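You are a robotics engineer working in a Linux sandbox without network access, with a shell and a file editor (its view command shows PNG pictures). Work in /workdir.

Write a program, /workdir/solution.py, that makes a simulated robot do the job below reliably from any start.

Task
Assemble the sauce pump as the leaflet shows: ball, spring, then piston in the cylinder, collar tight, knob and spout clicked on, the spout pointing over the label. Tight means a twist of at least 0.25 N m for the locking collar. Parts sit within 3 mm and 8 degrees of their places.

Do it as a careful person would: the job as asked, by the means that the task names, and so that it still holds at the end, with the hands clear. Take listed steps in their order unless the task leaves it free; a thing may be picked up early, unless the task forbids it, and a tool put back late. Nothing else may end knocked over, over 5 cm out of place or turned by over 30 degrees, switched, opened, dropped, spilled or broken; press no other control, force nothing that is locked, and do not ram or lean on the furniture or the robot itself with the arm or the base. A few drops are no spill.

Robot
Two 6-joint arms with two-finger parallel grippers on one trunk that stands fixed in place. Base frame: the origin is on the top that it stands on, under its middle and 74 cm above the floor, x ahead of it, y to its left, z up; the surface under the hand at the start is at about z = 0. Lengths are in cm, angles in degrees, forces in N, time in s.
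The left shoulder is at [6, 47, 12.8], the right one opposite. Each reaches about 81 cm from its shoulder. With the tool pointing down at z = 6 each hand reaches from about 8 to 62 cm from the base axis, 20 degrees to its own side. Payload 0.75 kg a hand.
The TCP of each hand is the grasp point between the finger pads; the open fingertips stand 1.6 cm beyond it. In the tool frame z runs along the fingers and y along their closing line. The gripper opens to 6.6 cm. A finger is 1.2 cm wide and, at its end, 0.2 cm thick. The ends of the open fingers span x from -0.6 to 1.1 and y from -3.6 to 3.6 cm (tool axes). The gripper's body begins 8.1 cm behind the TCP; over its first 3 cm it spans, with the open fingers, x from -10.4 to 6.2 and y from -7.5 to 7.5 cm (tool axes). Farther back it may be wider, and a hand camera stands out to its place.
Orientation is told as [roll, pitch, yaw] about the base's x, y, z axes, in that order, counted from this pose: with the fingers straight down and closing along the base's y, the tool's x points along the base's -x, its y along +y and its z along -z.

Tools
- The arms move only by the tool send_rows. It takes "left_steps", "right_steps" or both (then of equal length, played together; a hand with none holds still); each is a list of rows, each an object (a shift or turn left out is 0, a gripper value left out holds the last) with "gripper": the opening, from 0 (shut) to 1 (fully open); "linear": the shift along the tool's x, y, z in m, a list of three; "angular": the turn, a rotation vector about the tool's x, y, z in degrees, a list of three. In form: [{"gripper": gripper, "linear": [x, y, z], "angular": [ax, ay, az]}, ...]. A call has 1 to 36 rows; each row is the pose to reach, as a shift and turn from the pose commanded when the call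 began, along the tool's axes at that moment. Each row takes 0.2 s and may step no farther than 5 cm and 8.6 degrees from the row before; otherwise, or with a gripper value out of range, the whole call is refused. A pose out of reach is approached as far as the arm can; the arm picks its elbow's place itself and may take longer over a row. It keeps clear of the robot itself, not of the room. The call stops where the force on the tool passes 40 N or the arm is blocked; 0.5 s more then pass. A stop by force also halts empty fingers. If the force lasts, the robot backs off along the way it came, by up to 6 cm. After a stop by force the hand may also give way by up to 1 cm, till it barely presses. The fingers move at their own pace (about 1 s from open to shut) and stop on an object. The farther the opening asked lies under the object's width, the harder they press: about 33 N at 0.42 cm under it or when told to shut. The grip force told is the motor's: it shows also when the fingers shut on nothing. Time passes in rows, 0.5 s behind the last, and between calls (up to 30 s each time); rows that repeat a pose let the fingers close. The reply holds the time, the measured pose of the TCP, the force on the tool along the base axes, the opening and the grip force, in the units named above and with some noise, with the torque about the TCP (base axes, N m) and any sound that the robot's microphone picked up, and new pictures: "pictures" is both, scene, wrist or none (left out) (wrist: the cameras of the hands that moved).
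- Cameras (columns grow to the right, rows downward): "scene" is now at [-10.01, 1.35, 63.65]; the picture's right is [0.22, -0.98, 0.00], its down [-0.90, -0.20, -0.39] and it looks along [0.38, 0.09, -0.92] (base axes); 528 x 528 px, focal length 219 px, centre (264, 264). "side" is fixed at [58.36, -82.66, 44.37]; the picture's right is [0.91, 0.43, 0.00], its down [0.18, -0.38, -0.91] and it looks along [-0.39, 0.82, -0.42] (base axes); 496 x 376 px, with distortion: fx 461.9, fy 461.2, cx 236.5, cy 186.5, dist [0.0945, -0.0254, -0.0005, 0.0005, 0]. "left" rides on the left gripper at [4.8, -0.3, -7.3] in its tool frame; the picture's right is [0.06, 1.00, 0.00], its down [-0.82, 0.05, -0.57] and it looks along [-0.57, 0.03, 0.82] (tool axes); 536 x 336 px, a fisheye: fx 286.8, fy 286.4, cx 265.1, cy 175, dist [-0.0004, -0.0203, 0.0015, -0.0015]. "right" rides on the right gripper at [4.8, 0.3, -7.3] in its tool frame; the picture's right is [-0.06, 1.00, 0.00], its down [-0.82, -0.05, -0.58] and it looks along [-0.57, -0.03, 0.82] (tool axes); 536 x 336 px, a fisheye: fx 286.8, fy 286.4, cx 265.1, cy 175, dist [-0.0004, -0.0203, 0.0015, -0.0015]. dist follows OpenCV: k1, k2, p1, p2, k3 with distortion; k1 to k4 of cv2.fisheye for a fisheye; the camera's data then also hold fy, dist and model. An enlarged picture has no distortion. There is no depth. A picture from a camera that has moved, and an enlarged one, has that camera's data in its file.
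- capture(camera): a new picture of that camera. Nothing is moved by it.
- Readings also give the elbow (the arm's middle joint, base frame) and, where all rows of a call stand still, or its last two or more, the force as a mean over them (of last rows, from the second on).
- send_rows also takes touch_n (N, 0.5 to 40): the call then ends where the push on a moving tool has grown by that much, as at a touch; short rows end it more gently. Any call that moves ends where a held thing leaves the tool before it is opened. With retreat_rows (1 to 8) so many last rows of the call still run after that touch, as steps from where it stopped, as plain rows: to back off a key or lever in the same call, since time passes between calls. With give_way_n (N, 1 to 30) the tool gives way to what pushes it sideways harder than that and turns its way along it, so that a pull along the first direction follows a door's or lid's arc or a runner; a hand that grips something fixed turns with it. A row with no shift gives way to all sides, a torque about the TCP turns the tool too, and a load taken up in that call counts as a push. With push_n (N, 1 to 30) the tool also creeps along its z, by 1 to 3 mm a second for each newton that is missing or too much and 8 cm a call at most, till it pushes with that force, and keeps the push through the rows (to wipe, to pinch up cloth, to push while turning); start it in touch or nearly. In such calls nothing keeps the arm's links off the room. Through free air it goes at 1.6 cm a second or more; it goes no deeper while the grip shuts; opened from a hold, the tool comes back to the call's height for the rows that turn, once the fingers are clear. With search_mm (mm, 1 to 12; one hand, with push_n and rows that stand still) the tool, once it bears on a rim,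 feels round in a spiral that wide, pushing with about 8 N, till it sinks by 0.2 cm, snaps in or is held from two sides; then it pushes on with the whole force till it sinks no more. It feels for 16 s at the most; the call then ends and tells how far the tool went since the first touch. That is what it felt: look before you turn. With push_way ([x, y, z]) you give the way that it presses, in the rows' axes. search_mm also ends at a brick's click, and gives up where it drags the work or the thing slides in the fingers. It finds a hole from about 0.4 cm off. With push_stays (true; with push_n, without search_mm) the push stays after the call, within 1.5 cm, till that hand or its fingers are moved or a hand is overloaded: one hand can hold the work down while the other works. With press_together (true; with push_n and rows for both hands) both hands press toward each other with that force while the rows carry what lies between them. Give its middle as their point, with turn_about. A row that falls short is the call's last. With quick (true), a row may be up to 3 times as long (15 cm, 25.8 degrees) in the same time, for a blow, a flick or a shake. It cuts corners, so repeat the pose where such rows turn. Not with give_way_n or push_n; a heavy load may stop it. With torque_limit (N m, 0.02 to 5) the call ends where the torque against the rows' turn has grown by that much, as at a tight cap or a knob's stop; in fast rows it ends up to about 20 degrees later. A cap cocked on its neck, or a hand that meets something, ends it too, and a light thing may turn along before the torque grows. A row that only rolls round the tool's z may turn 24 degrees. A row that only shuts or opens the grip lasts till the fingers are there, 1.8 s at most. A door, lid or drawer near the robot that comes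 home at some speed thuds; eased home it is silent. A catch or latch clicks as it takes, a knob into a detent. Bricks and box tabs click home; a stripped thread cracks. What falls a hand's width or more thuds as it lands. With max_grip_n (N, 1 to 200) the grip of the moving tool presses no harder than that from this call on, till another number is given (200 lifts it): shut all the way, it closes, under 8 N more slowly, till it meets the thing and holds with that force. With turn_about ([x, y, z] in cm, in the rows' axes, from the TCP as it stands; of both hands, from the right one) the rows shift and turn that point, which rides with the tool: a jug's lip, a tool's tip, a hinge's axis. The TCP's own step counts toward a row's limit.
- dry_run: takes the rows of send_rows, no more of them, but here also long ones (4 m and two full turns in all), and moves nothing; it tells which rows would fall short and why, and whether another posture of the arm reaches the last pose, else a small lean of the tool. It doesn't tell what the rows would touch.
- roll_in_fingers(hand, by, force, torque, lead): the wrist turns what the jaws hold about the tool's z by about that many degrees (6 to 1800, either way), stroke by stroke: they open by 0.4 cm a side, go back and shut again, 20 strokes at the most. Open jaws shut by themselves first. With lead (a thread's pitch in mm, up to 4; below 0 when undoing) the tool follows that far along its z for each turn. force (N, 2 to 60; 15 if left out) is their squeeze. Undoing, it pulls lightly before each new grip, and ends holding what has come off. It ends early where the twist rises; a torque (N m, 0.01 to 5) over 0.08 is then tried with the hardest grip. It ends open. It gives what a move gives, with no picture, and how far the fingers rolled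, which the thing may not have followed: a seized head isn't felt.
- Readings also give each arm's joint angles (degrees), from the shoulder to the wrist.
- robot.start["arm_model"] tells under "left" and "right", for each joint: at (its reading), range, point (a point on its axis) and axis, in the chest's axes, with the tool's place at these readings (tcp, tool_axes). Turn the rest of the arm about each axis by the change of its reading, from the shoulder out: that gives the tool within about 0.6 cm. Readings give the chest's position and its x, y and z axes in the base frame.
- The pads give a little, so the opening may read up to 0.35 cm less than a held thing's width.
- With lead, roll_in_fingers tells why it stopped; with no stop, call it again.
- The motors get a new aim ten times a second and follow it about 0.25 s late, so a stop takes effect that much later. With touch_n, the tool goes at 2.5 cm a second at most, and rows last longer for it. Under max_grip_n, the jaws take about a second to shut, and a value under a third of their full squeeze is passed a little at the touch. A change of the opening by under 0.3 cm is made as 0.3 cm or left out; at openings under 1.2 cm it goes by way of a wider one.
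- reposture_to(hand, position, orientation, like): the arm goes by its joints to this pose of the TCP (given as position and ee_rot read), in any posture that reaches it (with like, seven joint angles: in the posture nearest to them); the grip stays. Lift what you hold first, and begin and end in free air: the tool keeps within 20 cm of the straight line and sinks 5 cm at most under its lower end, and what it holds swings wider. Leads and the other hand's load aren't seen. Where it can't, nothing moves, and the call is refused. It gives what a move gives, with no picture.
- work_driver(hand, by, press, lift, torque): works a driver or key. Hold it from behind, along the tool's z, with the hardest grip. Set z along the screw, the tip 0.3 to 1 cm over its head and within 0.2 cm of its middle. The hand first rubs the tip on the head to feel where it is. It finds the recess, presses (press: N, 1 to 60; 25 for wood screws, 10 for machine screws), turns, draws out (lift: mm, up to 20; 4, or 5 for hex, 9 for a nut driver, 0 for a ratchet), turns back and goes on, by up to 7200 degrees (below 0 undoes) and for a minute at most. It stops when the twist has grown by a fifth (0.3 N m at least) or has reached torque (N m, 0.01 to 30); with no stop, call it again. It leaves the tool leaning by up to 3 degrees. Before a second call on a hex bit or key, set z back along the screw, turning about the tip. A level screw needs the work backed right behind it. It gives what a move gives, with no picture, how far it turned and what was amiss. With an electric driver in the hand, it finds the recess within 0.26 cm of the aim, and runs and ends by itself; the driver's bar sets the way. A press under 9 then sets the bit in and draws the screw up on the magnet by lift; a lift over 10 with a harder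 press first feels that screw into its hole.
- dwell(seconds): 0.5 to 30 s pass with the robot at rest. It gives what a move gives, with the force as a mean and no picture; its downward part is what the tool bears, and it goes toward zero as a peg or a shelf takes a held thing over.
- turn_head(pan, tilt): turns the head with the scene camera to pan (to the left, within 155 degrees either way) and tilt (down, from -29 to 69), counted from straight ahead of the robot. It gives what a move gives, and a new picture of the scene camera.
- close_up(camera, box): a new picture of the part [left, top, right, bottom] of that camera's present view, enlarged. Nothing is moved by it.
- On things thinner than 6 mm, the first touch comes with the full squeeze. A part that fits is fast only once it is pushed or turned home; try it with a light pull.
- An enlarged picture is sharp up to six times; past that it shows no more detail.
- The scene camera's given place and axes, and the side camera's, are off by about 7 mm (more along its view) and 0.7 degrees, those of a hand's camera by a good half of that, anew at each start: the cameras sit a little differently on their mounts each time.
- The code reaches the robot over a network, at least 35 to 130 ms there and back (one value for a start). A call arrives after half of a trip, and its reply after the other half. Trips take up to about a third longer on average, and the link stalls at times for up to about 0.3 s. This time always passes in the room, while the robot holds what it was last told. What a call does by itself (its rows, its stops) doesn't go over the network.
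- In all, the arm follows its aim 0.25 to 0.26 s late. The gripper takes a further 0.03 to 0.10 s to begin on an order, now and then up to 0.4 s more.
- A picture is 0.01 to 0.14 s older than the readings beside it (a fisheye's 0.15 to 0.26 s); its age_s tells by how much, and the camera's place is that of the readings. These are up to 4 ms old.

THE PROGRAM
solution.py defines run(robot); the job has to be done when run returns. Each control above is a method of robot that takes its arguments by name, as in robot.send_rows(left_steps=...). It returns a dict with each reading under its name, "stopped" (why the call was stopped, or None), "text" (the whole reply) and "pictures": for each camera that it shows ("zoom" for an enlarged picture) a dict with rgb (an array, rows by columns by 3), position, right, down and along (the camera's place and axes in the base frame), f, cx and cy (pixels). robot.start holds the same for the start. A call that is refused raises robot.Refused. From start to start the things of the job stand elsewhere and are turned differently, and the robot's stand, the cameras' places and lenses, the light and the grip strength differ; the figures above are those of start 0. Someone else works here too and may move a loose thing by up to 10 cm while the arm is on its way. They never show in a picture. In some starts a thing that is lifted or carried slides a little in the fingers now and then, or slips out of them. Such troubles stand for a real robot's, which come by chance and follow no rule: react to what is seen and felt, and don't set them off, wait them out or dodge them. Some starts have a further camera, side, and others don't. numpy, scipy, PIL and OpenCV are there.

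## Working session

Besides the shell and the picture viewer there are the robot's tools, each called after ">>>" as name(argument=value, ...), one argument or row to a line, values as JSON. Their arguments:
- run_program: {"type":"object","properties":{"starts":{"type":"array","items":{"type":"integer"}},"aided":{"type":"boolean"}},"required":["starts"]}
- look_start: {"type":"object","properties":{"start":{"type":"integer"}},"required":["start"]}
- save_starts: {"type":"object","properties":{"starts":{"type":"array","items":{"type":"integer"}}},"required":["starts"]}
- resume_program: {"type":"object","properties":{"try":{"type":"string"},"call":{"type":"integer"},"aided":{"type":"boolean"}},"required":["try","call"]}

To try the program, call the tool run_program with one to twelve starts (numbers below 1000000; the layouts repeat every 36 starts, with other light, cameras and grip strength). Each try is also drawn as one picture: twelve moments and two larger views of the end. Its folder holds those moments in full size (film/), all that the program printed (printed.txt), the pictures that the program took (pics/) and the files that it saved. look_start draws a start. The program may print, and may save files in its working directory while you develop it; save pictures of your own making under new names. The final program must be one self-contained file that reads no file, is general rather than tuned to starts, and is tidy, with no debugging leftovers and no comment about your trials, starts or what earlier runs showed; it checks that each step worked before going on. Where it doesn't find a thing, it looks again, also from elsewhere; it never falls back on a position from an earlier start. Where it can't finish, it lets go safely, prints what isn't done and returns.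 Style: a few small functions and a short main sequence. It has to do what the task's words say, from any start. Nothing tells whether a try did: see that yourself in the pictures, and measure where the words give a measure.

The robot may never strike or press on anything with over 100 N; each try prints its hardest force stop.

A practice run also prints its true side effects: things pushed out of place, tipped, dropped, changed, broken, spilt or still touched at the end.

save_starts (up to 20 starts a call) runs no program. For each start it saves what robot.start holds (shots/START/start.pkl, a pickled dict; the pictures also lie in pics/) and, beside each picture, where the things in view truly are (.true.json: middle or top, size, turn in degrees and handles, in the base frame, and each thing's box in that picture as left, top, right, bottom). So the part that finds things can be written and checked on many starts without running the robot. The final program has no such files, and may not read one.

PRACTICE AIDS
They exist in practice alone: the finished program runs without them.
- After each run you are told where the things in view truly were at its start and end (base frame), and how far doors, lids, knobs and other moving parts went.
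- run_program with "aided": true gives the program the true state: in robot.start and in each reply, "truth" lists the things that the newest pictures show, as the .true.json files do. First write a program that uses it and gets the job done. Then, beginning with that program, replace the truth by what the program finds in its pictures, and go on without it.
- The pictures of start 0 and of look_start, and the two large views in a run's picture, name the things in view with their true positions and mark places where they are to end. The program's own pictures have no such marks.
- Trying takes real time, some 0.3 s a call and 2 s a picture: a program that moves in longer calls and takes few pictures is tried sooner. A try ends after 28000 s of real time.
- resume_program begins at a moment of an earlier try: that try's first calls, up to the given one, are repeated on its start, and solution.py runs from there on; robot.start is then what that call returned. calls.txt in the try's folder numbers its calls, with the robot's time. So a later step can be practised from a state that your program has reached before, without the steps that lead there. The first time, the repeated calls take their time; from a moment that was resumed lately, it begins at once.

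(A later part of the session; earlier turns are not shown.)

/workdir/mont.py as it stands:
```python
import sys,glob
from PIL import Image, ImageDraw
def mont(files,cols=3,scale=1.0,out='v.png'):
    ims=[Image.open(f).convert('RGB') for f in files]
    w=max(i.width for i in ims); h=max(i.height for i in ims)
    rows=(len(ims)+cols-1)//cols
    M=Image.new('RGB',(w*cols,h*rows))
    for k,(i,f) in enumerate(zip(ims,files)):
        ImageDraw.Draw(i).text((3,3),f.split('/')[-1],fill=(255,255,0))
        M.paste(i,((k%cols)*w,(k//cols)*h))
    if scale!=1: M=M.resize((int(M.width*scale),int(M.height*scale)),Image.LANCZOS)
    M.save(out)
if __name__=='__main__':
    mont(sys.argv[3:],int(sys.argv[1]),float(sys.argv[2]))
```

View /workdir/v.png

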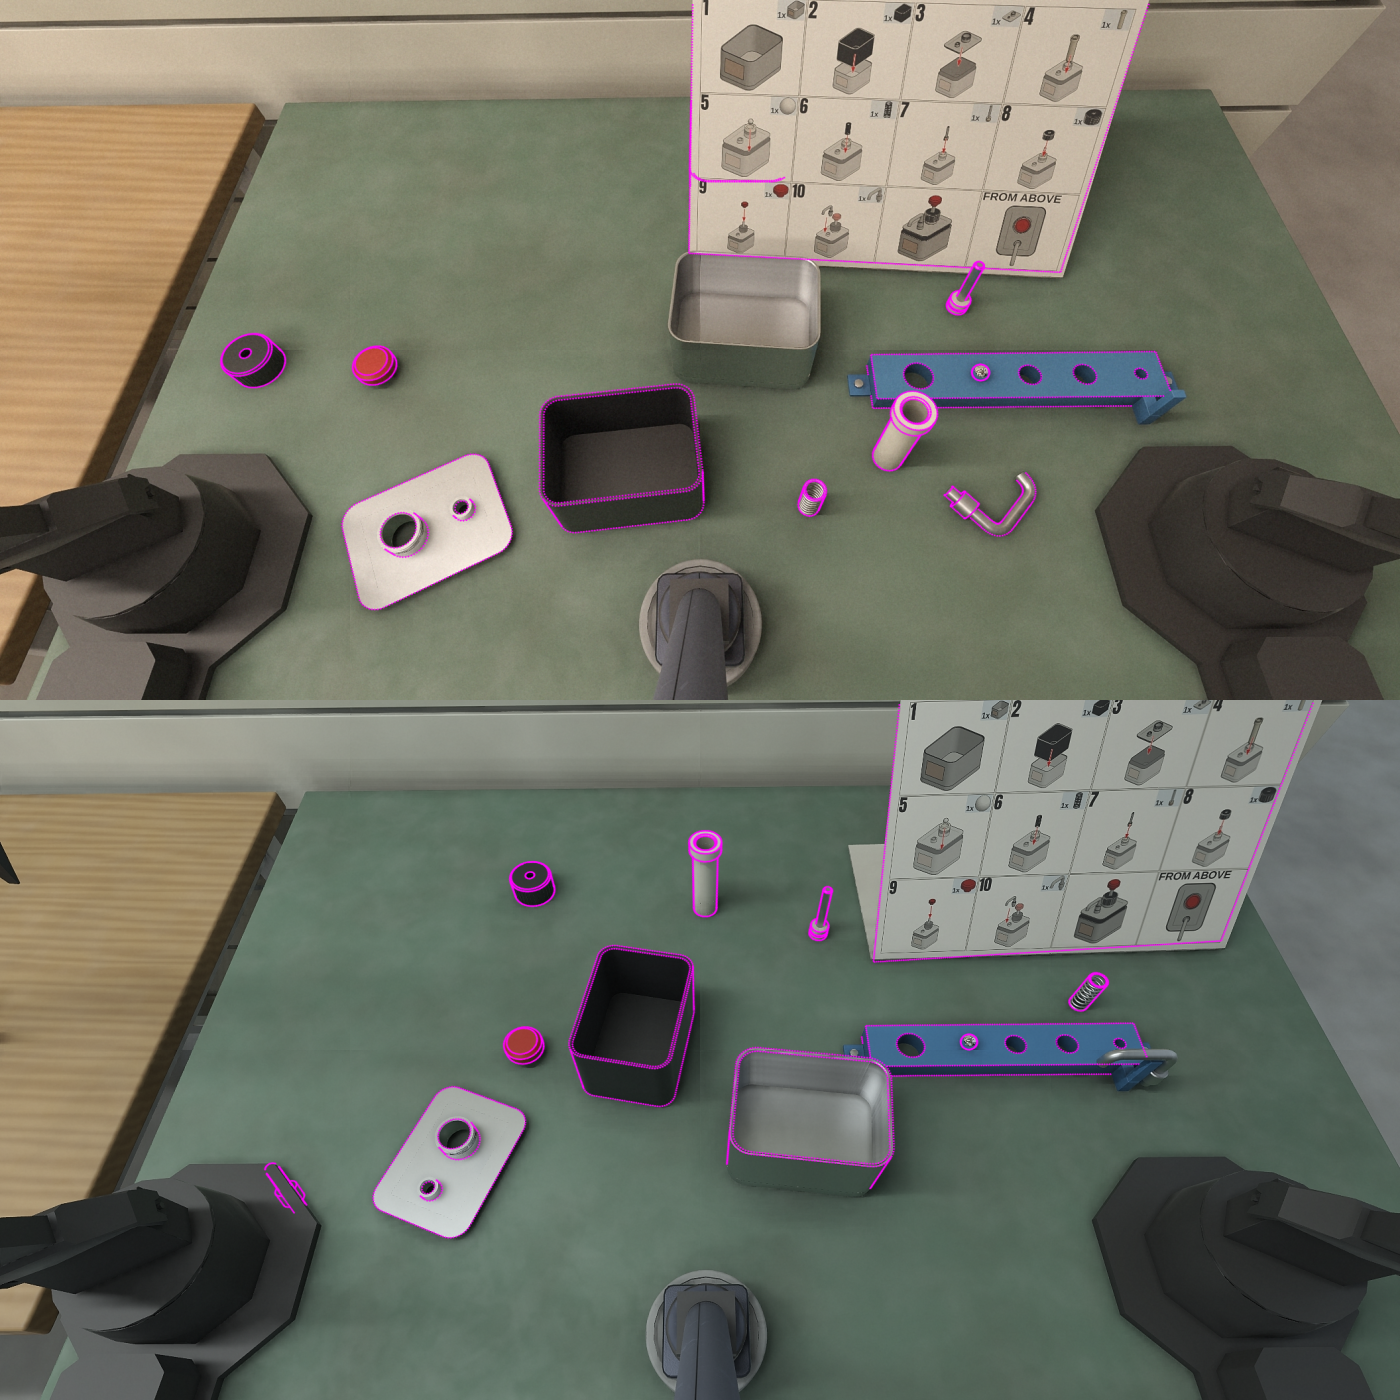

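```bash
cd /workdir && grep -nE "look[0-9]+ .*(spring)|pick spring|Trouble" runs/052_start86/log.txt | cut -c1-230 | head -24; sed -n '/^def trace/,/^def /p;/    def trace/,/    def /p' src/20_fit.py; grep -n "class Coil" -A32 src/10_shapes.py; grep -n "spring" src/15_models.py
```

```text
252:  pick spring right seat cost 3.2 w2.0 lean 10 [ 42.  20. 105. -11.  49.  44.]
256: look28 #257 close_on r ok hand[-0.23 -0.05 -0.17 -0.16  0.78 -0.21] spring:0.57/155[-0.51 -0.07 -0.14]t0/0
258: look29 #259 close_on r ok hand[-0.07  0.06 -0.07  0.32  0.23 -0.27] spring:0.54/154[-0.66  0.14 -0.14]t0/0
271: look30 #273 insert r FAIL hand[-0.1  -0.11 -0.04 -0.    0.   -0.01] cylinder:0.66/178[-0.37 -0.05  0.05]t0/0 lid:0.70/203[-0.41  0.01  0.03]t0/0 stand:0.59/211[-0.46  0.04 -0.05]t0/0 spring:0.30/6[-0.96  0.18  0.24]t1/2
280:    raise Trouble(f"the {part.name} or the {guide.name} is not to be seen")
281:<run_path>.Trouble: the spring or the cylinder is not to be seen
283:Trouble: the spring or the cylinder is not to be seen.
299: look31 #297 insert r FAIL hand[-0.12 -0.07  0.02 -0.    0.   -0.  ] cylinder:0.65/165[-0.37 -0.05  0.05]t0/0 lid:0.70/200[-0.41  0.01  0.03]t0/0 jar:0.61/8[-0.41  0.01  0.01]t0/0 stand:0.60/214[-0.46  0.04 -0.05]t0/0 spring:0
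308:    raise Trouble(f"the {part.name} or the {guide.name} is not to be seen")
309:<run_path>.Trouble: the spring or the cylinder is not to be seen
311:Trouble: the spring or the cylinder is not to be seen.
327: look32 #321 insert r FAIL hand[-0.12 -0.08  0.01 -0.    0.   -0.  ] cylinder:0.65/166[-0.37 -0.05  0.05]t0/0 lid:0.70/200[-0.41  0.01  0.03]t0/0 stand:0.59/212[-0.46  0.04 -0.05]t0/0 spring:0.59/9[-0.82  0.1   0.57]t0/1
336:    raise Trouble(f"the {part.name} or the {guide.name} is not to be seen")
337:<run_path>.Trouble: the spring or the cylinder is not to be seen
339:Trouble: the spring or the cylinder is not to be seen.
355: look33 #344 set_down r ok hand[-0.08  0.02  0.01 -0.    0.   -0.  ] spring:0.45/146[-0.57  0.34 -0.2 ]t1/1
396:  pick spring right hand cost 14.3 w2.0 lean 1 [52. 50. 55. -3. 75.  4.]
401: look34 #400 close_on r ok hand[-0.09 -0.05  0.24  0.01 -0.   -0.01] spring:0.54/129[-0.48  0.44 -0.32]t178/0
404: look35 #403 close_on r ok hand[-0.08 -0.01 -0.03 -0.08  0.08  0.01] spring:0.39/120[-0.4   0.46 -0.23]t178/0
414: look36 #413 hand_over r ok hand[ 0.05 -0.01  0.1   0.   -0.    0.  ] spring:0.50/118[-0.09  0.29 -0.13]t121/59
419: look37 #418 close_on l ok hand[ 0.12  0.06 -0.04  0.15 -0.05  0.01] spring:0.61/138[-0.15  0.03 -0.14]t123/60
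421: look38 #420 close_on l ok hand[ 0.11  0.04  0.03 -0.03 -0.    0.07] spring:0.58/136[-0.38 -0.16 -0.13]t123/60
438: look39 #438 insert l ok hand[-0.13  0.25  0.06  0.4   0.75  0.23] cylinder:0.67/428[-0.61  0.02  0.03]t0/0 lid:0.76/365[-0.65  0.08  0.04]t0/0 jar:0.67/13[-0.56  0.04  0.01]t0/0 stand:0.66/276[-0.6   0.05 -0.05]t0/0 spring:0.
444: look40 #445 insert l ok hand[-0.01  0.08  0.22 -0.3  -0.2  -0.05] spring:0.50/238[-0.62  0.07  0.27]t1/179 cylinder:0.62/330[-0.55  0.02  0.01]t0/0 lid:0.74/313[-0.59  0.08  0.02]t0/0 jar:0.69/13[-0.53  0.05 -0.01]t0/0 stand:
    def trace(self, body, others=(), step=None):
        """The body's visible edge points, their pixels and their normals in the picture."""
        P, along = body.outline(self.eye, others, step)
        uv = self.project(P)
        way = unit(self.project(P + 0.01 * along) - uv)
        keep = self.within(uv)
        return P[keep], uv[keep], (way[:, ::-1] * [1, -1])[keep]

    def edges_near(self, uv, normal, reach, count=4):
48:    "spring": [Lathe([(0.82, 0.15), (0.99, 0.15), (0.99, 4.65), (0.82, 4.65)], rims=[1, 2, 3])],
```

```bash
cd /workdir && python mont.py 2 1 runs/052_start86/look030.jpg runs/052_start86/head030.jpg runs/052_start86/look033.jpg runs/052_start86/look032.jpg; cat src/10_shapes.py | sed -n '/^class Body/,$p'
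```

```text
(no output)
```

View /workdir/v.png

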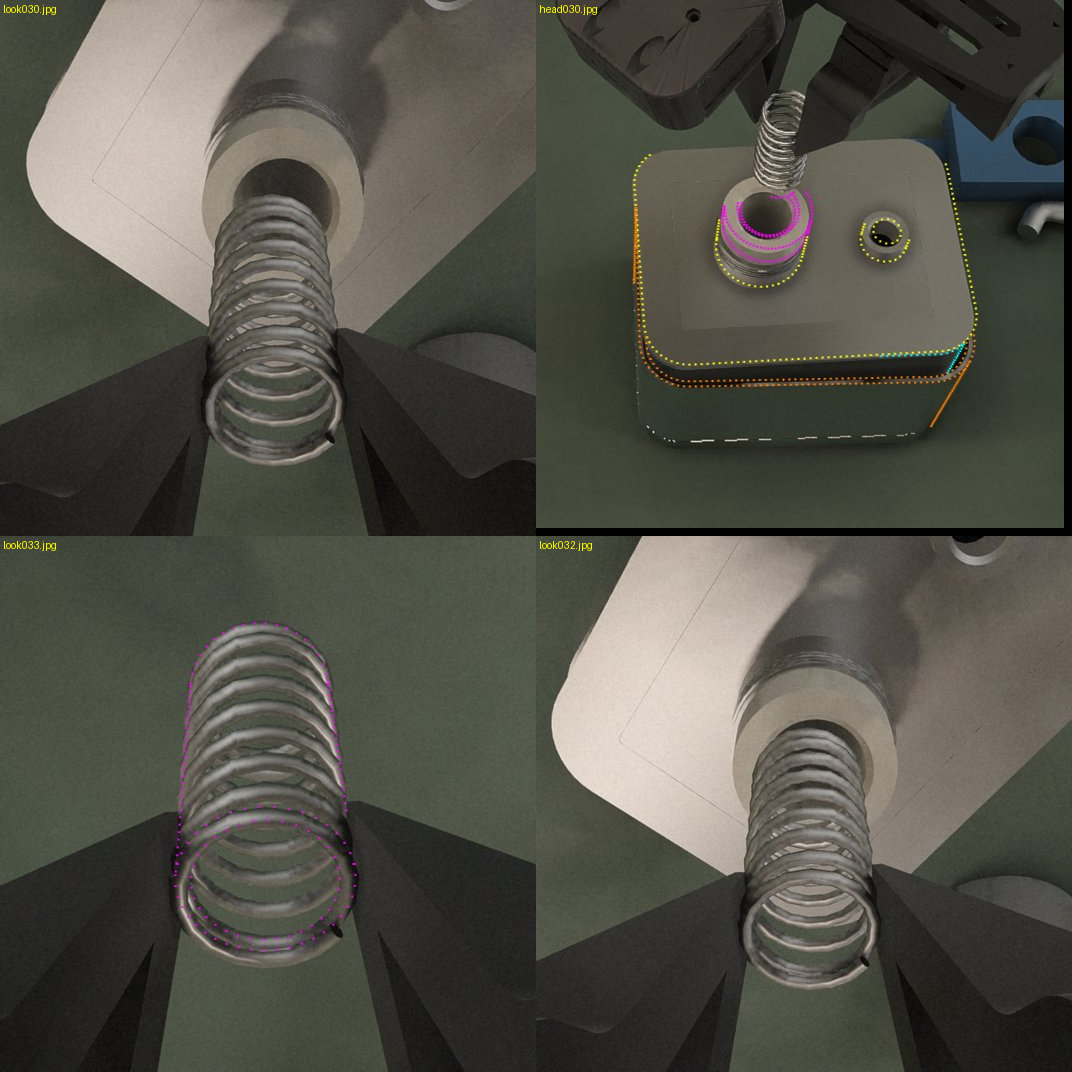

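```bash
cd /workdir && grep -n "def in_sight" -A16 src/*.py | cut -d- -f3- ; grep -n "def bulk" -A12 src/30_arm.py; grep -n "^class Body" -A75 src/*.py | cut -d- -f3-; grep -n "^class Tube" -A40 src/10_shapes.py; grep -n "def hides" -A12 src/10_shapes.py
```

```text
src/20_fit.py:53:def in_sight(P, eye, bodies):
    """The indices of the points that none of the bodies hides from `eye`."""
    keep = np.arange(len(P))
    for body in bodies:
        back = inv(body.T)
        for solid in body.solids:
            keep = keep[~hides(solid, apply(back, P[keep]), apply(back, eye))]
    return keep


def spread(shift, tilt, R=None):
    """Covariance of a nudge from its standard deviations along and about the axes R."""
    axes = np.kron(np.eye(2), np.eye(3) if R is None else R)
    return axes @ np.diag(np.r_[np.broadcast_to(shift, 3), np.broadcast_to(tilt, 3)] ** 2 + 1e-8) @ axes.T


class View:
124:    def bulk(self):
125-        """The arm as something that stands in the way."""
126-        joints = apply(inv(self.hand.T), [self.shoulder] + [T[:3, 3] for T in self.chain(self.q)[:2]])
127-        return Body("arm", [*fingers(self.width), PALM, Tube(joints, 4.5)], np.eye(4), parent=self.hand)
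128-
129-    # Learning from pictures.
130-
131-    def slopes(self):
132-        T = self.true(self.q)
133-        return np.column_stack([offset(T, self.true(self.q, self.error + 0.01 * e)) / 0.01 for e in np.eye(len(self.error))])
134-
135-    def doubt(self):
136-        J = self.slopes()
src/20_fit.py:5:class Body:
    """Solids at a pose.  `spread` is the covariance of a nudge of it; None holds it fixed to its parent."""

    def __init__(self, name, solids, T, spread=None, parent=None, step=0.25):
        self.name, self.solids, self.local, self.parent = name, solids, T, parent
        self.spread, self.step = spread, step
        self.match, self.seen, self.score, self.snapped = 0.0, 0, 0.0, False

    @property
    def T(self):
        return self.local if self.parent is None else self.parent.T @ self.local

    @T.setter
    def T(self, T):
        self.local = T if self.parent is None else inv(self.parent.T) @ T

    @property
    def p(self):
        return self.T[:3, 3]

    def chain(self):
        return ([] if self.spread is None else [self]) + ([] if self.parent is None else self.parent.chain())

    @property
    def middle(self):
        own = np.vstack([solid.box for solid in self.solids])
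        return apply(self.T, (own.min(0) + own.max(0)) / 2)

    def corners(self):
        return apply(self.T, [c for solid in self.solids for c in itertools.product(*solid.box.T)])

    def hull(self):
        """Some points all over the body, in its own frame."""
        return np.vstack([solid.skin() for solid in self.solids])

    def gap(self, P):
        local = apply(inv(self.T), P)
        return np.min([solid.gap(local) for solid in self.solids], 0)

    def outline(self, eye, others=(), step=None):
        """Points and directions (base frame) of the edges that can be seen from `eye`."""
        T = self.T
        found = [np.zeros((2, 0, 3))] + [e for solid in self.solids for e in solid.edges(apply(inv(T), eye), step or self.step)]
        P, along = apply(T, np.vstack([e[0] for e in found])), np.vstack([e[1] for e in found]) @ T[:3, :3].T
        keep = in_sight(P, eye, dict.fromkeys([self, *others]))
        return P[keep], along[keep]


def in_sight(P, eye, bodies):
    """The indices of the points that none of the bodies hides from `eye`."""
    keep = np.arange(len(P))
    for body in bodies:
        back = inv(body.T)
        for solid in body.solids:
            keep = keep[~hides(solid, apply(back, P[keep]), apply(back, eye))]
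    return keep


def spread(shift, tilt, R=None):
    """Covariance of a nudge from its standard deviations along and about the axes R."""
    axes = np.kron(np.eye(2), np.eye(3) if R is None else R)
    return axes @ np.diag(np.r_[np.broadcast_to(shift, 3), np.broadcast_to(tilt, 3)] ** 2 + 1e-8) @ axes.T


class View:
    """A picture.  Its camera rides on the body `mount`, at the pose `local`."""

    def __init__(self, picture, mount, local):
        self.picture, self.mount, self.local = picture, mount, local
        self.rgb = picture["rgb"]
        smooth = cv2.GaussianBlur(self.rgb.astype(np.float32), (0, 0), 0.8)
        self.smooth = 2.5 * smooth - 1.5 * smooth.mean(2, keepdims=True)
        self.size = np.array(self.rgb.shape[1::-1])

    @property
    def T(self):
72:class Tube:
73-    """A round tube along a path."""
74-
75-    def __init__(self, path, radius):
76-        path = np.array(path, float)
77-        self.run = np.r_[0, np.cumsum(np.linalg.norm(np.diff(path, axis=0), axis=1))]
78-        self.path, self.radius = path, radius
79-        self.box = np.array([path.min(0) - radius, path.max(0) + radius])
80-        self.tree = cKDTree(self.points(0.05))
81-
82-    def points(self, step):
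83-        return np.column_stack([np.interp(np.arange(step / 2, self.run[-1], step), self.run, c) for c in self.path.T])
84-
85-    def edges(self, eye, step):
86-        P = self.points(step)
87-        along = unit(np.gradient(P, axis=0))
88-        side = np.cross(along, unit(eye - P))
89-        keep = np.linalg.norm(side, axis=1) > 0.4
90-        for sign in (1, -1):
91-            yield (P + sign * self.radius * unit(side))[keep], along[keep]
92-        k, a = np.linalg.norm(side, axis=1).argmin(), np.linspace(-1, 1, 15)[:, None]
93-        bend = np.cross(np.gradient(along, axis=0)[k], unit(eye - P[k]))
94-        if not keep[k] and np.linalg.norm(bend) > 0.2 * step:
95-            out = np.cos(a) * np.cross(unit(bend), unit(eye - P[k])) + np.sin(a) * unit(bend)
96-            yield P[k] + self.radius * out, np.cross(unit(eye - P[k]), out)
97-
98-    def skin(self):
99-        return (self.points(0.4)[:, None] + self.radius * AXES).reshape(-1, 3)
100-
101-    def inside(self):
102-        return self.points(0.25)
103-
104-    def holds(self, P):
105-        return np.isfinite(self.tree.query(P, distance_upper_bound=0.9 * self.radius)[0])
106-
107-    def gap(self, P):
108-        return self.tree.query(P, distance_upper_bound=6)[0] - self.radius
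109-
110-
111-class Ball:
112-    """A ball that stands on the origin."""
164:def hides(solid, P, eye, step=0.08):
165-    """Which of the points P the solid hides from `eye` (all in the solid's frame)."""
166-    way = unit(eye - P) + 1e-9
167-    a, b = (solid.box[0] - P) / way, (solid.box[1] - P) / way
168-    near = np.maximum(np.minimum(a, b).max(1), 0.05)
169-    far = np.minimum(np.maximum(a, b).min(1), np.linalg.norm(eye - P, axis=1))
170-    step = max(step, np.ptp(solid.box, axis=0).min() / 100)
171-    counts = np.maximum(np.ceil((far - near) / step), 0).astype(int)
172-    ray = np.repeat(np.arange(len(P)), counts)
173-    depth = near[ray] + step * (np.arange(len(ray)) - np.repeat(np.cumsum(counts) - counts, counts))
174-    hidden = np.zeros(len(P), bool)
175-    hidden[ray[solid.holds(P[ray] + depth[:, None] * way[ray])]] = True
176-    return hidden
```

```bash
cd /workdir && cat src/30_arm.py; grep -n "PALM" src/*.py | head; grep -E "look[0-9]+ #[0-9]+ insert" runs/052_start86/log.txt | sed -E 's/\[[^]]*\](t[0-9]+\/[0-9]+)?//g'
```

```text
# ---------------------------------------------------------------- the arms


class Trouble(Exception):
    """A step did not go as planned."""


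def camera_pose(picture):
    u, _, vt = np.linalg.svd(np.column_stack([picture["right"], picture["down"], picture["along"]]))
    return frame(picture["position"], u @ vt)


def enlarged(robot, camera, wide, P):
    """A new picture of the camera with the field `wide`, enlarged as far as the points P allow."""
    uv = np.clip(wide.project(P), 0, wide.size)
    half = max(np.ptp(uv, axis=0).max() / 2 + 5, 45)
    if 2 * half > 0.9 * wide.size.min():
        return robot.capture(camera=camera)["pictures"][camera]
    middle = np.clip((uv.min(0) + uv.max(0)) / 2, half, wide.size - half)
    return robot.close_up(camera=camera, box=[int(v) for v in (*middle - half, *middle + half)])["pictures"]["zoom"]


def balls(xs, ys, zs, radius):
    return np.array([(*p, radius) for p in itertools.product(xs, ys, zs)])


BULK = np.vstack([balls((-1.5, 1.5), np.linspace(-6, 6, 7), [-9.6], 1.7), balls([4.8], [0], (-7.6, -9.5), 1.6),
                  balls((-8.2, -5.2), (-1.2, 1.2), (-10.4, -13.5), 2.4), balls([0], [0], (-12, -16, -20), 4)])


def carried(T, P):
    """The points P as carried by each of the poses T."""
    return P[:, :3] @ T[:, :3, :3].transpose(0, 2, 1) + T[:, None, :3, 3]


def hand_balls(opening):
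    """Balls (x, y, z, radius) that fill out the hand, in the tool's frame."""
    one = np.vstack([balls(np.linspace(a + r, b - r, n), [opening / 2 + r], [z], r) for z, a, b, r, n in (
        (1.5, -0.3, 0.7, 0.1, 3), (0.8, -0.6, 1.1, 0.25, 3), (0, -0.9, 1.4, 0.45, 3), (-1.2, -1.4, 2, 0.75, 3),
        (-2.8, -2, 2.6, 1.15, 3), (-4.6, -2.6, 2.6, 1.3, 3), (-6.6, -2.8, 2.8, 1.6, 2))])
    return np.vstack([one, one * [1, -1, 1, 1], BULK])


class Arm:
    """One arm.  Joints: waist, upper arm from the vertical, elbow, and the wrist's roll, pitch and roll.

    The true hand lies off the read one.  `error` holds what the pictures have taught about that: the joints'
    offsets, their sag under gravity, a shift of the shoulder, and offsets that only hold near the present posture.
    """
    SLACK = np.array([0.3, 0.65, 0.75, 0.25, 0.45, 0.3])
    LOCAL = np.array([0.15, 0.25, 0.3, 0.6, 0.6, 0.5])

    def __init__(self, robot, name):
        self.robot, self.name, self.side = robot, name, 1 if name == "left" else -1
        model = robot.start["arm_model"][name]
        corners = np.array([model["point"][i] for i in (1, 3, 5)] + [model["tcp"]])
        self.shoulder, self.links = corners[0] + robot.start["chest position"], np.linalg.norm(np.diff(corners, axis=0), axis=1)
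        self.limits = np.array([sorted((-75 * self.side, 63 * self.side)), (-46, 79), (21, 158), (-125, 125), (18, 123), (-171, 171)])
        self.base = Body("base", [drum(11, 11.5)], frame(self.shoulder * [1, 1, 0]))
        self.error, self.cover = np.zeros(19), np.diag(np.r_[1, 1, 1, 2.5, 2.5, 2.5, 0.7, 0.7, 0.7, 0.7, 1.3, 1.3, 0.6, self.LOCAL] ** 2)
        self.hand, self.load, self.lag, self.q = Body("hand", [], np.eye(4), step=0.15), None, np.zeros(6), None
        self.held_width, self.opening, self.ready = 0.0, 0.0, False
        self.note(robot.start)
        self.lens = robot.start["pictures"][name]
        self.mount, self.lens_shift = inv(self.read) @ camera_pose(self.lens), np.zeros(3)

    # Kinematics, for one pose or for many.

    def chain(self, q):
        """The poses of the elbow, the wrist and the tool."""
        q = np.moveaxis(q, -1, 0)
        elbow = frame(self.shoulder) @ about(2, q[0]) @ about(1, q[1]) @ frame(self.links[0] * UP)
        wrist = elbow @ about(1, q[2]) @ frame(self.links[1] * UP)
        return elbow, wrist, wrist @ about(2, q[3]) @ about(1, q[4]) @ about(2, q[5]) @ frame(self.links[2] * UP)

    def joints(self, T):
        a, b, c = self.links
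        x, y, z = np.moveaxis(T[..., :3, 3] - c * T[..., :3, 2] - self.shoulder, -1, 0)
        d = np.sqrt(x * x + y * y + z * z)
        waist, lift, bend = np.degrees([np.arctan2(y, x), np.arccos(z / d) - np.arccos(np.clip((d * d + a * a - b * b) / (2 * a * d), -1, 1)),
                                        np.arccos(np.clip((d * d - a * a - b * b) / (2 * a * b), -1, 1))])
        R = about(1, -lift - bend) @ about(2, -waist) @ T
        wrist = np.degrees([np.arctan2(R[..., 1, 2], R[..., 0, 2]), np.arccos(np.clip(R[..., 2, 2], -1, 1)), np.arctan2(R[..., 2, 1], -R[..., 2, 0])])
        return np.stack([waist, lift, bend, *wrist], -1)

    @staticmethod
    def weights(q):
        """How hard gravity pulls at each joint, in units of its own."""
        lift, fore, roll, pitch = np.radians([q[..., 1], q[..., 1] + q[..., 2], q[..., 3], q[..., 4]])
        return np.stack([0 * lift, np.sin(lift) + 0.6 * np.sin(fore), np.sin(fore), -np.sin(fore) * np.sin(roll) * np.sin(pitch),
                         np.sin(fore) * np.cos(roll) * np.cos(pitch) + np.cos(fore) * np.sin(pitch), 0 * lift], -1)

    def offsets(self, q, error):
        return error[:6] + error[13:] + self.weights(q) * np.r_[0, error[6:10], 0]

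    def true(self, q, error=None):
        """Where the hand truly is at these readings."""
        error = self.error if error is None else error
        return frame(error[10:13]) @ self.chain(q + self.offsets(q, error))[2]

    def aim(self, T):
        """The readings at which the hand truly is at T."""
        q = self.joints(frame(-self.error[10:13]) @ T)
        return q - self.offsets(q - self.offsets(q, self.error), self.error)

    def strain(self, T):
        """How near T takes the joints to their limits; infinite where it is out of reach."""
        q = self.aim(T)
        room = np.minimum(q - self.limits[:, 0], self.limits[:, 1] - q)
        return np.where(room.min(-1) > 0, np.sum(3 * np.exp(-np.abs(room) / [2, 5, 10, 25, 6, 25]), -1), np.inf)

    def room(self, T, things, opening=None, loaded=False, floor=0.0):
        """The least gap between the arm, with the hand at each of the poses T, and the table, its own base or the things."""
        filling = hand_balls(self.width if opening is None else opening)
        if loaded and self.load:
            P = apply(self.load.local, self.load.hull())
            filling = np.vstack([filling, np.c_[P, np.zeros(len(P))]])
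        elbow, wrist = (link[:, None, :3, 3] for link in self.chain(self.joints(T))[:2])
        P = np.concatenate([carried(T, filling), elbow + np.linspace(0, 0.85, 6)[:, None] * (wrist - elbow)], 1).reshape(-1, 3)
        gap = np.min([P[:, 2] - floor] + [body.gap(P) for body in (*things, self.base) if body is not self.load], 0)
        return (gap.reshape(len(T), -1) - np.r_[filling[:, 3], np.full(6, 4)]).min(1)

    def bulk(self):
        """The arm as something that stands in the way."""
        joints = apply(inv(self.hand.T), [self.shoulder] + [T[:3, 3] for T in self.chain(self.q)[:2]])
        return Body("arm", [*fingers(self.width), PALM, Tube(joints, 4.5)], np.eye(4), parent=self.hand)

    # Learning from pictures.

    def slopes(self):
        T = self.true(self.q)
        return np.column_stack([offset(T, self.true(self.q, self.error + 0.01 * e)) / 0.01 for e in np.eye(len(self.error))])

    def doubt(self):
        J = self.slopes()
        return J @ self.cover @ J.T + spread(0.003, 0.003)

    def learn(self, cover):
        """Takes over the hand's fitted pose, which is known to within `cover`."""
        before = self.doubt()
        gain = self.cover @ self.slopes().T @ np.linalg.inv(before)
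        self.cover = self.cover - gain @ (before - cover) @ gain.T
        for _ in range(3):
            self.error = self.error + gain @ offset(self.true(self.q), self.hand.T)
        self.hand.T = self.true(self.q)

    def wide(self):
        """The camera's whole field, to foresee what a picture would show."""
        return View(self.lens, self.hand, frame(self.lens_shift) @ self.mount)

    def view(self, P):
        """A new picture of the hand's camera that takes in the points P."""
        picture = enlarged(self.robot, self.name, self.wide(), P)
        camera, R = camera_pose(picture), self.read[:3, :3]
        self.place(frame(camera[:3, 3] - R @ self.mount[:3, 3], R))
        return View(picture, self.hand, frame(self.lens_shift) @ inv(self.read) @ camera)

    # Moving.

    def place(self, read):
        q = self.joints(read)
        if self.q is not None:
            moved = np.abs(q - self.q)
            keep = np.r_[np.ones(13), np.exp(-(moved + 0.4 * moved[:5].max()) / 40)]
            self.error = keep * self.error
            self.cover = self.cover * np.outer(keep, keep) + np.diag(np.r_[np.zeros(13), self.LOCAL ** 2] * (1 - keep ** 2))
        self.read, self.q = read, q
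        self.hand.T = self.true(q)

    def note(self, reply):
        R = Rotation.from_euler("xyz", reply[self.name + "_ee_rot"], degrees=True).as_matrix() @ TOOL_DOWN
        self.width, self.borne = reply[self.name + "_width"], reply[self.name + "_ft_force"][2]
        if self.load:
            heard = str(reply.get("heard"))
            self.load.snapped = "snap" in heard or self.load.snapped and "pop" not in heard
        self.hand.solids = fingers(self.width)
        self.place(frame(reply[self.name + "_position"], R))
        return reply

    def rows(self, rows, **options):
        try:
            return self.note(self.robot.send_rows(**{self.name + "_steps": rows}, **options))
        except self.robot.Refused as refusal:
            raise Trouble(f"the {self.name} arm refused to move: {refusal}") from None

    def send(self, path):
        """Sends the joints along `path`.  Friction holds each of them till its command leads it by half its slack."""
        lag, steps = self.lag, [np.eye(4)]
        for before, q in zip([self.q, *path], path):
            half = (self.SLACK + np.abs(self.weights(q)) * [0, 1.3, 0, 0, 0, 0]) / 2
            lag = np.where(np.abs(q - before) > 0.08, np.sign(q - before) * half, lag)
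            steps += list(between(steps[-1], inv(self.read) @ self.chain(q + lag - self.lag)[2], 4.8, 8.4))
        reply = self.rows([{"linear": (T[:3, 3] / 100).tolist(), "angular": turn_of(T[:3, :3]).tolist()} for T in steps[1:]])
        self.lag = np.clip(lag + 0.55 * (path[-1] - self.q), -half, half)
        return reply

    def follow(self, path):
        while len(path):
            stopped = self.send(path[:14])["stopped"]
            if stopped:
                raise Trouble(f"the {self.name} arm was stopped: {stopped}")
            path = path[14:]

    def line(self, T):
        """The joints' path for a straight move of the hand."""
        path = self.aim(between(self.hand.T, T, 1.5, 4))
        if np.any(path < self.limits[:, 0] - 3) or np.any(path > self.limits[:, 1] + 3):
            raise Trouble(f"the {self.name} arm does not reach that far")
        return path

    def move(self, T, within=0.4, tries=3, tip=(0, 0, 0)):
        """Moves straight to T, and corrects till the point `tip` of the hand is that near its place."""
        for _ in range(tries):
            miss = apply(T, tip) - apply(self.hand.T, tip)
            if np.linalg.norm(miss * [1, 1, 0.5]) < within and np.linalg.norm(offset(self.hand.T, T)[3:]) < max(1.5, 3 * within):
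                return
            self.follow(self.line(T))

    def swing(self, *corners):
        """The joints' path through the corners, in steps that one row may take."""
        path = []
        for a, b in zip(corners, corners[1:]):
            count = int(np.abs(b - a) @ [1.9, 1.9, 1.5, 0.9, 0.9, 0.7] / 6.5) + 1
            path += [a + (b - a) * (k + 1) / count for k in range(count) if np.any(a != b)]

    def travel(self, T, things, within):
        """Goes to T by the joints, lifting the arm on the way as far as the things call for."""
        goal, lift = self.aim(T), np.array([0, -9.0, 0, 0, 0, 0])
        lifts = [np.outer(pair, lift) for pair in sorted(itertools.product(range(6), repeat=2), key=lambda pair: sum(pair) + 0.5 * max(pair))]
        detours = np.random.default_rng(0).normal(2 * lift, 12, (300, 2, 6))
        for clearance, (up, down) in (*itertools.product((3, 1.5), lifts), *itertools.product((1.5,), detours)):
            path = self.swing(self.q, *np.clip([self.q + up, goal + down], *(self.limits + [-3, 3]).T), goal)
            poses = self.true(np.vstack([self.q, path]))
            room, places = self.room(poses, things, loaded=True), poses[:, :3, 3]
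            need = np.minimum(*[room[end] + 0.3 * np.linalg.norm(places - places[end], axis=1) for end in (0, -1)])
            if np.all(room > np.minimum(need, clearance) - 0.3):
                self.follow(path)
                return self.move(T, within)
        raise Trouble(f"the {self.name} arm finds no free way")

    def grip(self, opening, force=200):
        self.rows([{"gripper": float(np.clip(opening / 6.6, 0, 1))}], max_grip_n=force)
        return self.width

    def press(self, force, count=8, **options):
        """Pushes straight down, with some newtons more than `force`."""
        return self.rows([{"linear": [0, 0, 0]}] * count, push_n=force, push_way=(-self.hand.T[2, :3]).tolist(), **options)

    def roll(self, by, step, **options):
        """Rolls the hand about its own axis."""
        return self.rows([{"angular": [0, 0, a]} for a in np.linspace(0, by, int(abs(by) / step) + 2)[1:]], **options)
src/15_models.py:35:PALM = Block([(x, y, z) for x, wide in ((-10.6, 3.6), (-3.2, 7.7), (3.2, 7.7), (6.4, 2)) for y in (-wide, wide) for z in (-8, -16)])
src/30_arm.py:127:        return Body("arm", [*fingers(self.width), PALM, Tube(joints, 4.5)], np.eye(4), parent=self.hand)
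src/50_plan.py:140:        room = np.array([(Body("hand", fingers(opening) + [PALM], G[k]).gap(P).reshape(len(way[0]), -1) - filling[:, 3]).min(1) for k in some])
 look10 #83 insert l ok hand stand:0.69/332 jar:0.54/445
 look11 #91 insert l ok hand jar:0.57/487 stand:0.64/257
 look15 #132 insert l ok hand jar:0.49/445 stand:0.59/378 lid:0.72/351
 look16 #140 insert l ok hand lid:0.71/293 jar:0.39/126 stand:0.62/210
 look20 #178 insert r ok hand lid:0.76/295 jar:0.72/21 stand:0.59/212 cylinder:0.82/232
 look21 #185 insert r ok hand cylinder:0.75/155 lid:0.74/267 jar:0.76/21 stand:0.60/214
 look25 #236 insert r ok hand cylinder:0.64/192 lid:0.71/211 stand:0.59/212 ball:0.39/45
 look26 #243 insert r ok hand ball:0.41/34 cylinder:0.64/195 lid:0.74/210 stand:0.60/211
 look30 #273 insert r FAIL hand cylinder:0.66/178 lid:0.70/203 stand:0.59/211 spring:0.30/6
 look31 #297 insert r FAIL hand cylinder:0.65/165 lid:0.70/200 jar:0.61/8 stand:0.60/214 spring:0.51/9
 look32 #321 insert r FAIL hand cylinder:0.65/166 lid:0.70/200 stand:0.59/212 spring:0.59/9
 look39 #438 insert l ok hand cylinder:0.67/428 lid:0.76/365 jar:0.67/13 stand:0.66/276 spring:0.62/263
 look40 #445 insert l ok hand spring:0.50/238 cylinder:0.62/330 lid:0.74/313 jar:0.69/13 stand:0.63/215
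 look44 #491 insert r ok hand cylinder:0.66/226 lid:0.74/247 stand:0.60/219 piston:0.77/194
 look45 #499 insert r ok hand piston:0.68/180 cylinder:0.59/175 lid:0.74/246 stand:0.59/220
 look49 #542 insert l ok hand piston:0.65/241 cylinder:0.64/320 lid:0.74/327 jar:0.66/13 stand:0.66/262 collar:0.73/376
 look50 #549 insert l ok hand collar:0.72/331 piston:0.61/79 cylinder:0.59/259 lid:0.76/306 jar:0.66/13 stand:0.55/219
 look57 #672 insert l ok hand piston:0.62/161 lid:0.78/307 jar:0.77/55 stand:0.50/248 knob:0.68/273
 look58 #679 insert l ok hand knob:0.83/268 piston:0.65/73 lid:0.81/248 jar:0.85/42 stand:0.53/241
 look68 #794 insert r ok hand lid:0.76/198 jar:0.84/40 stand:0.51/244 spout:0.60/125
 look69 #801 insert r ok hand spout:0.51/122 lid:0.77/178 jar:0.86/34 stand:0.52/244
 look70 #812 insert r ok hand spout:0.45/110 lid:0.77/162 jar:0.84/24 stand:0.50/243
```

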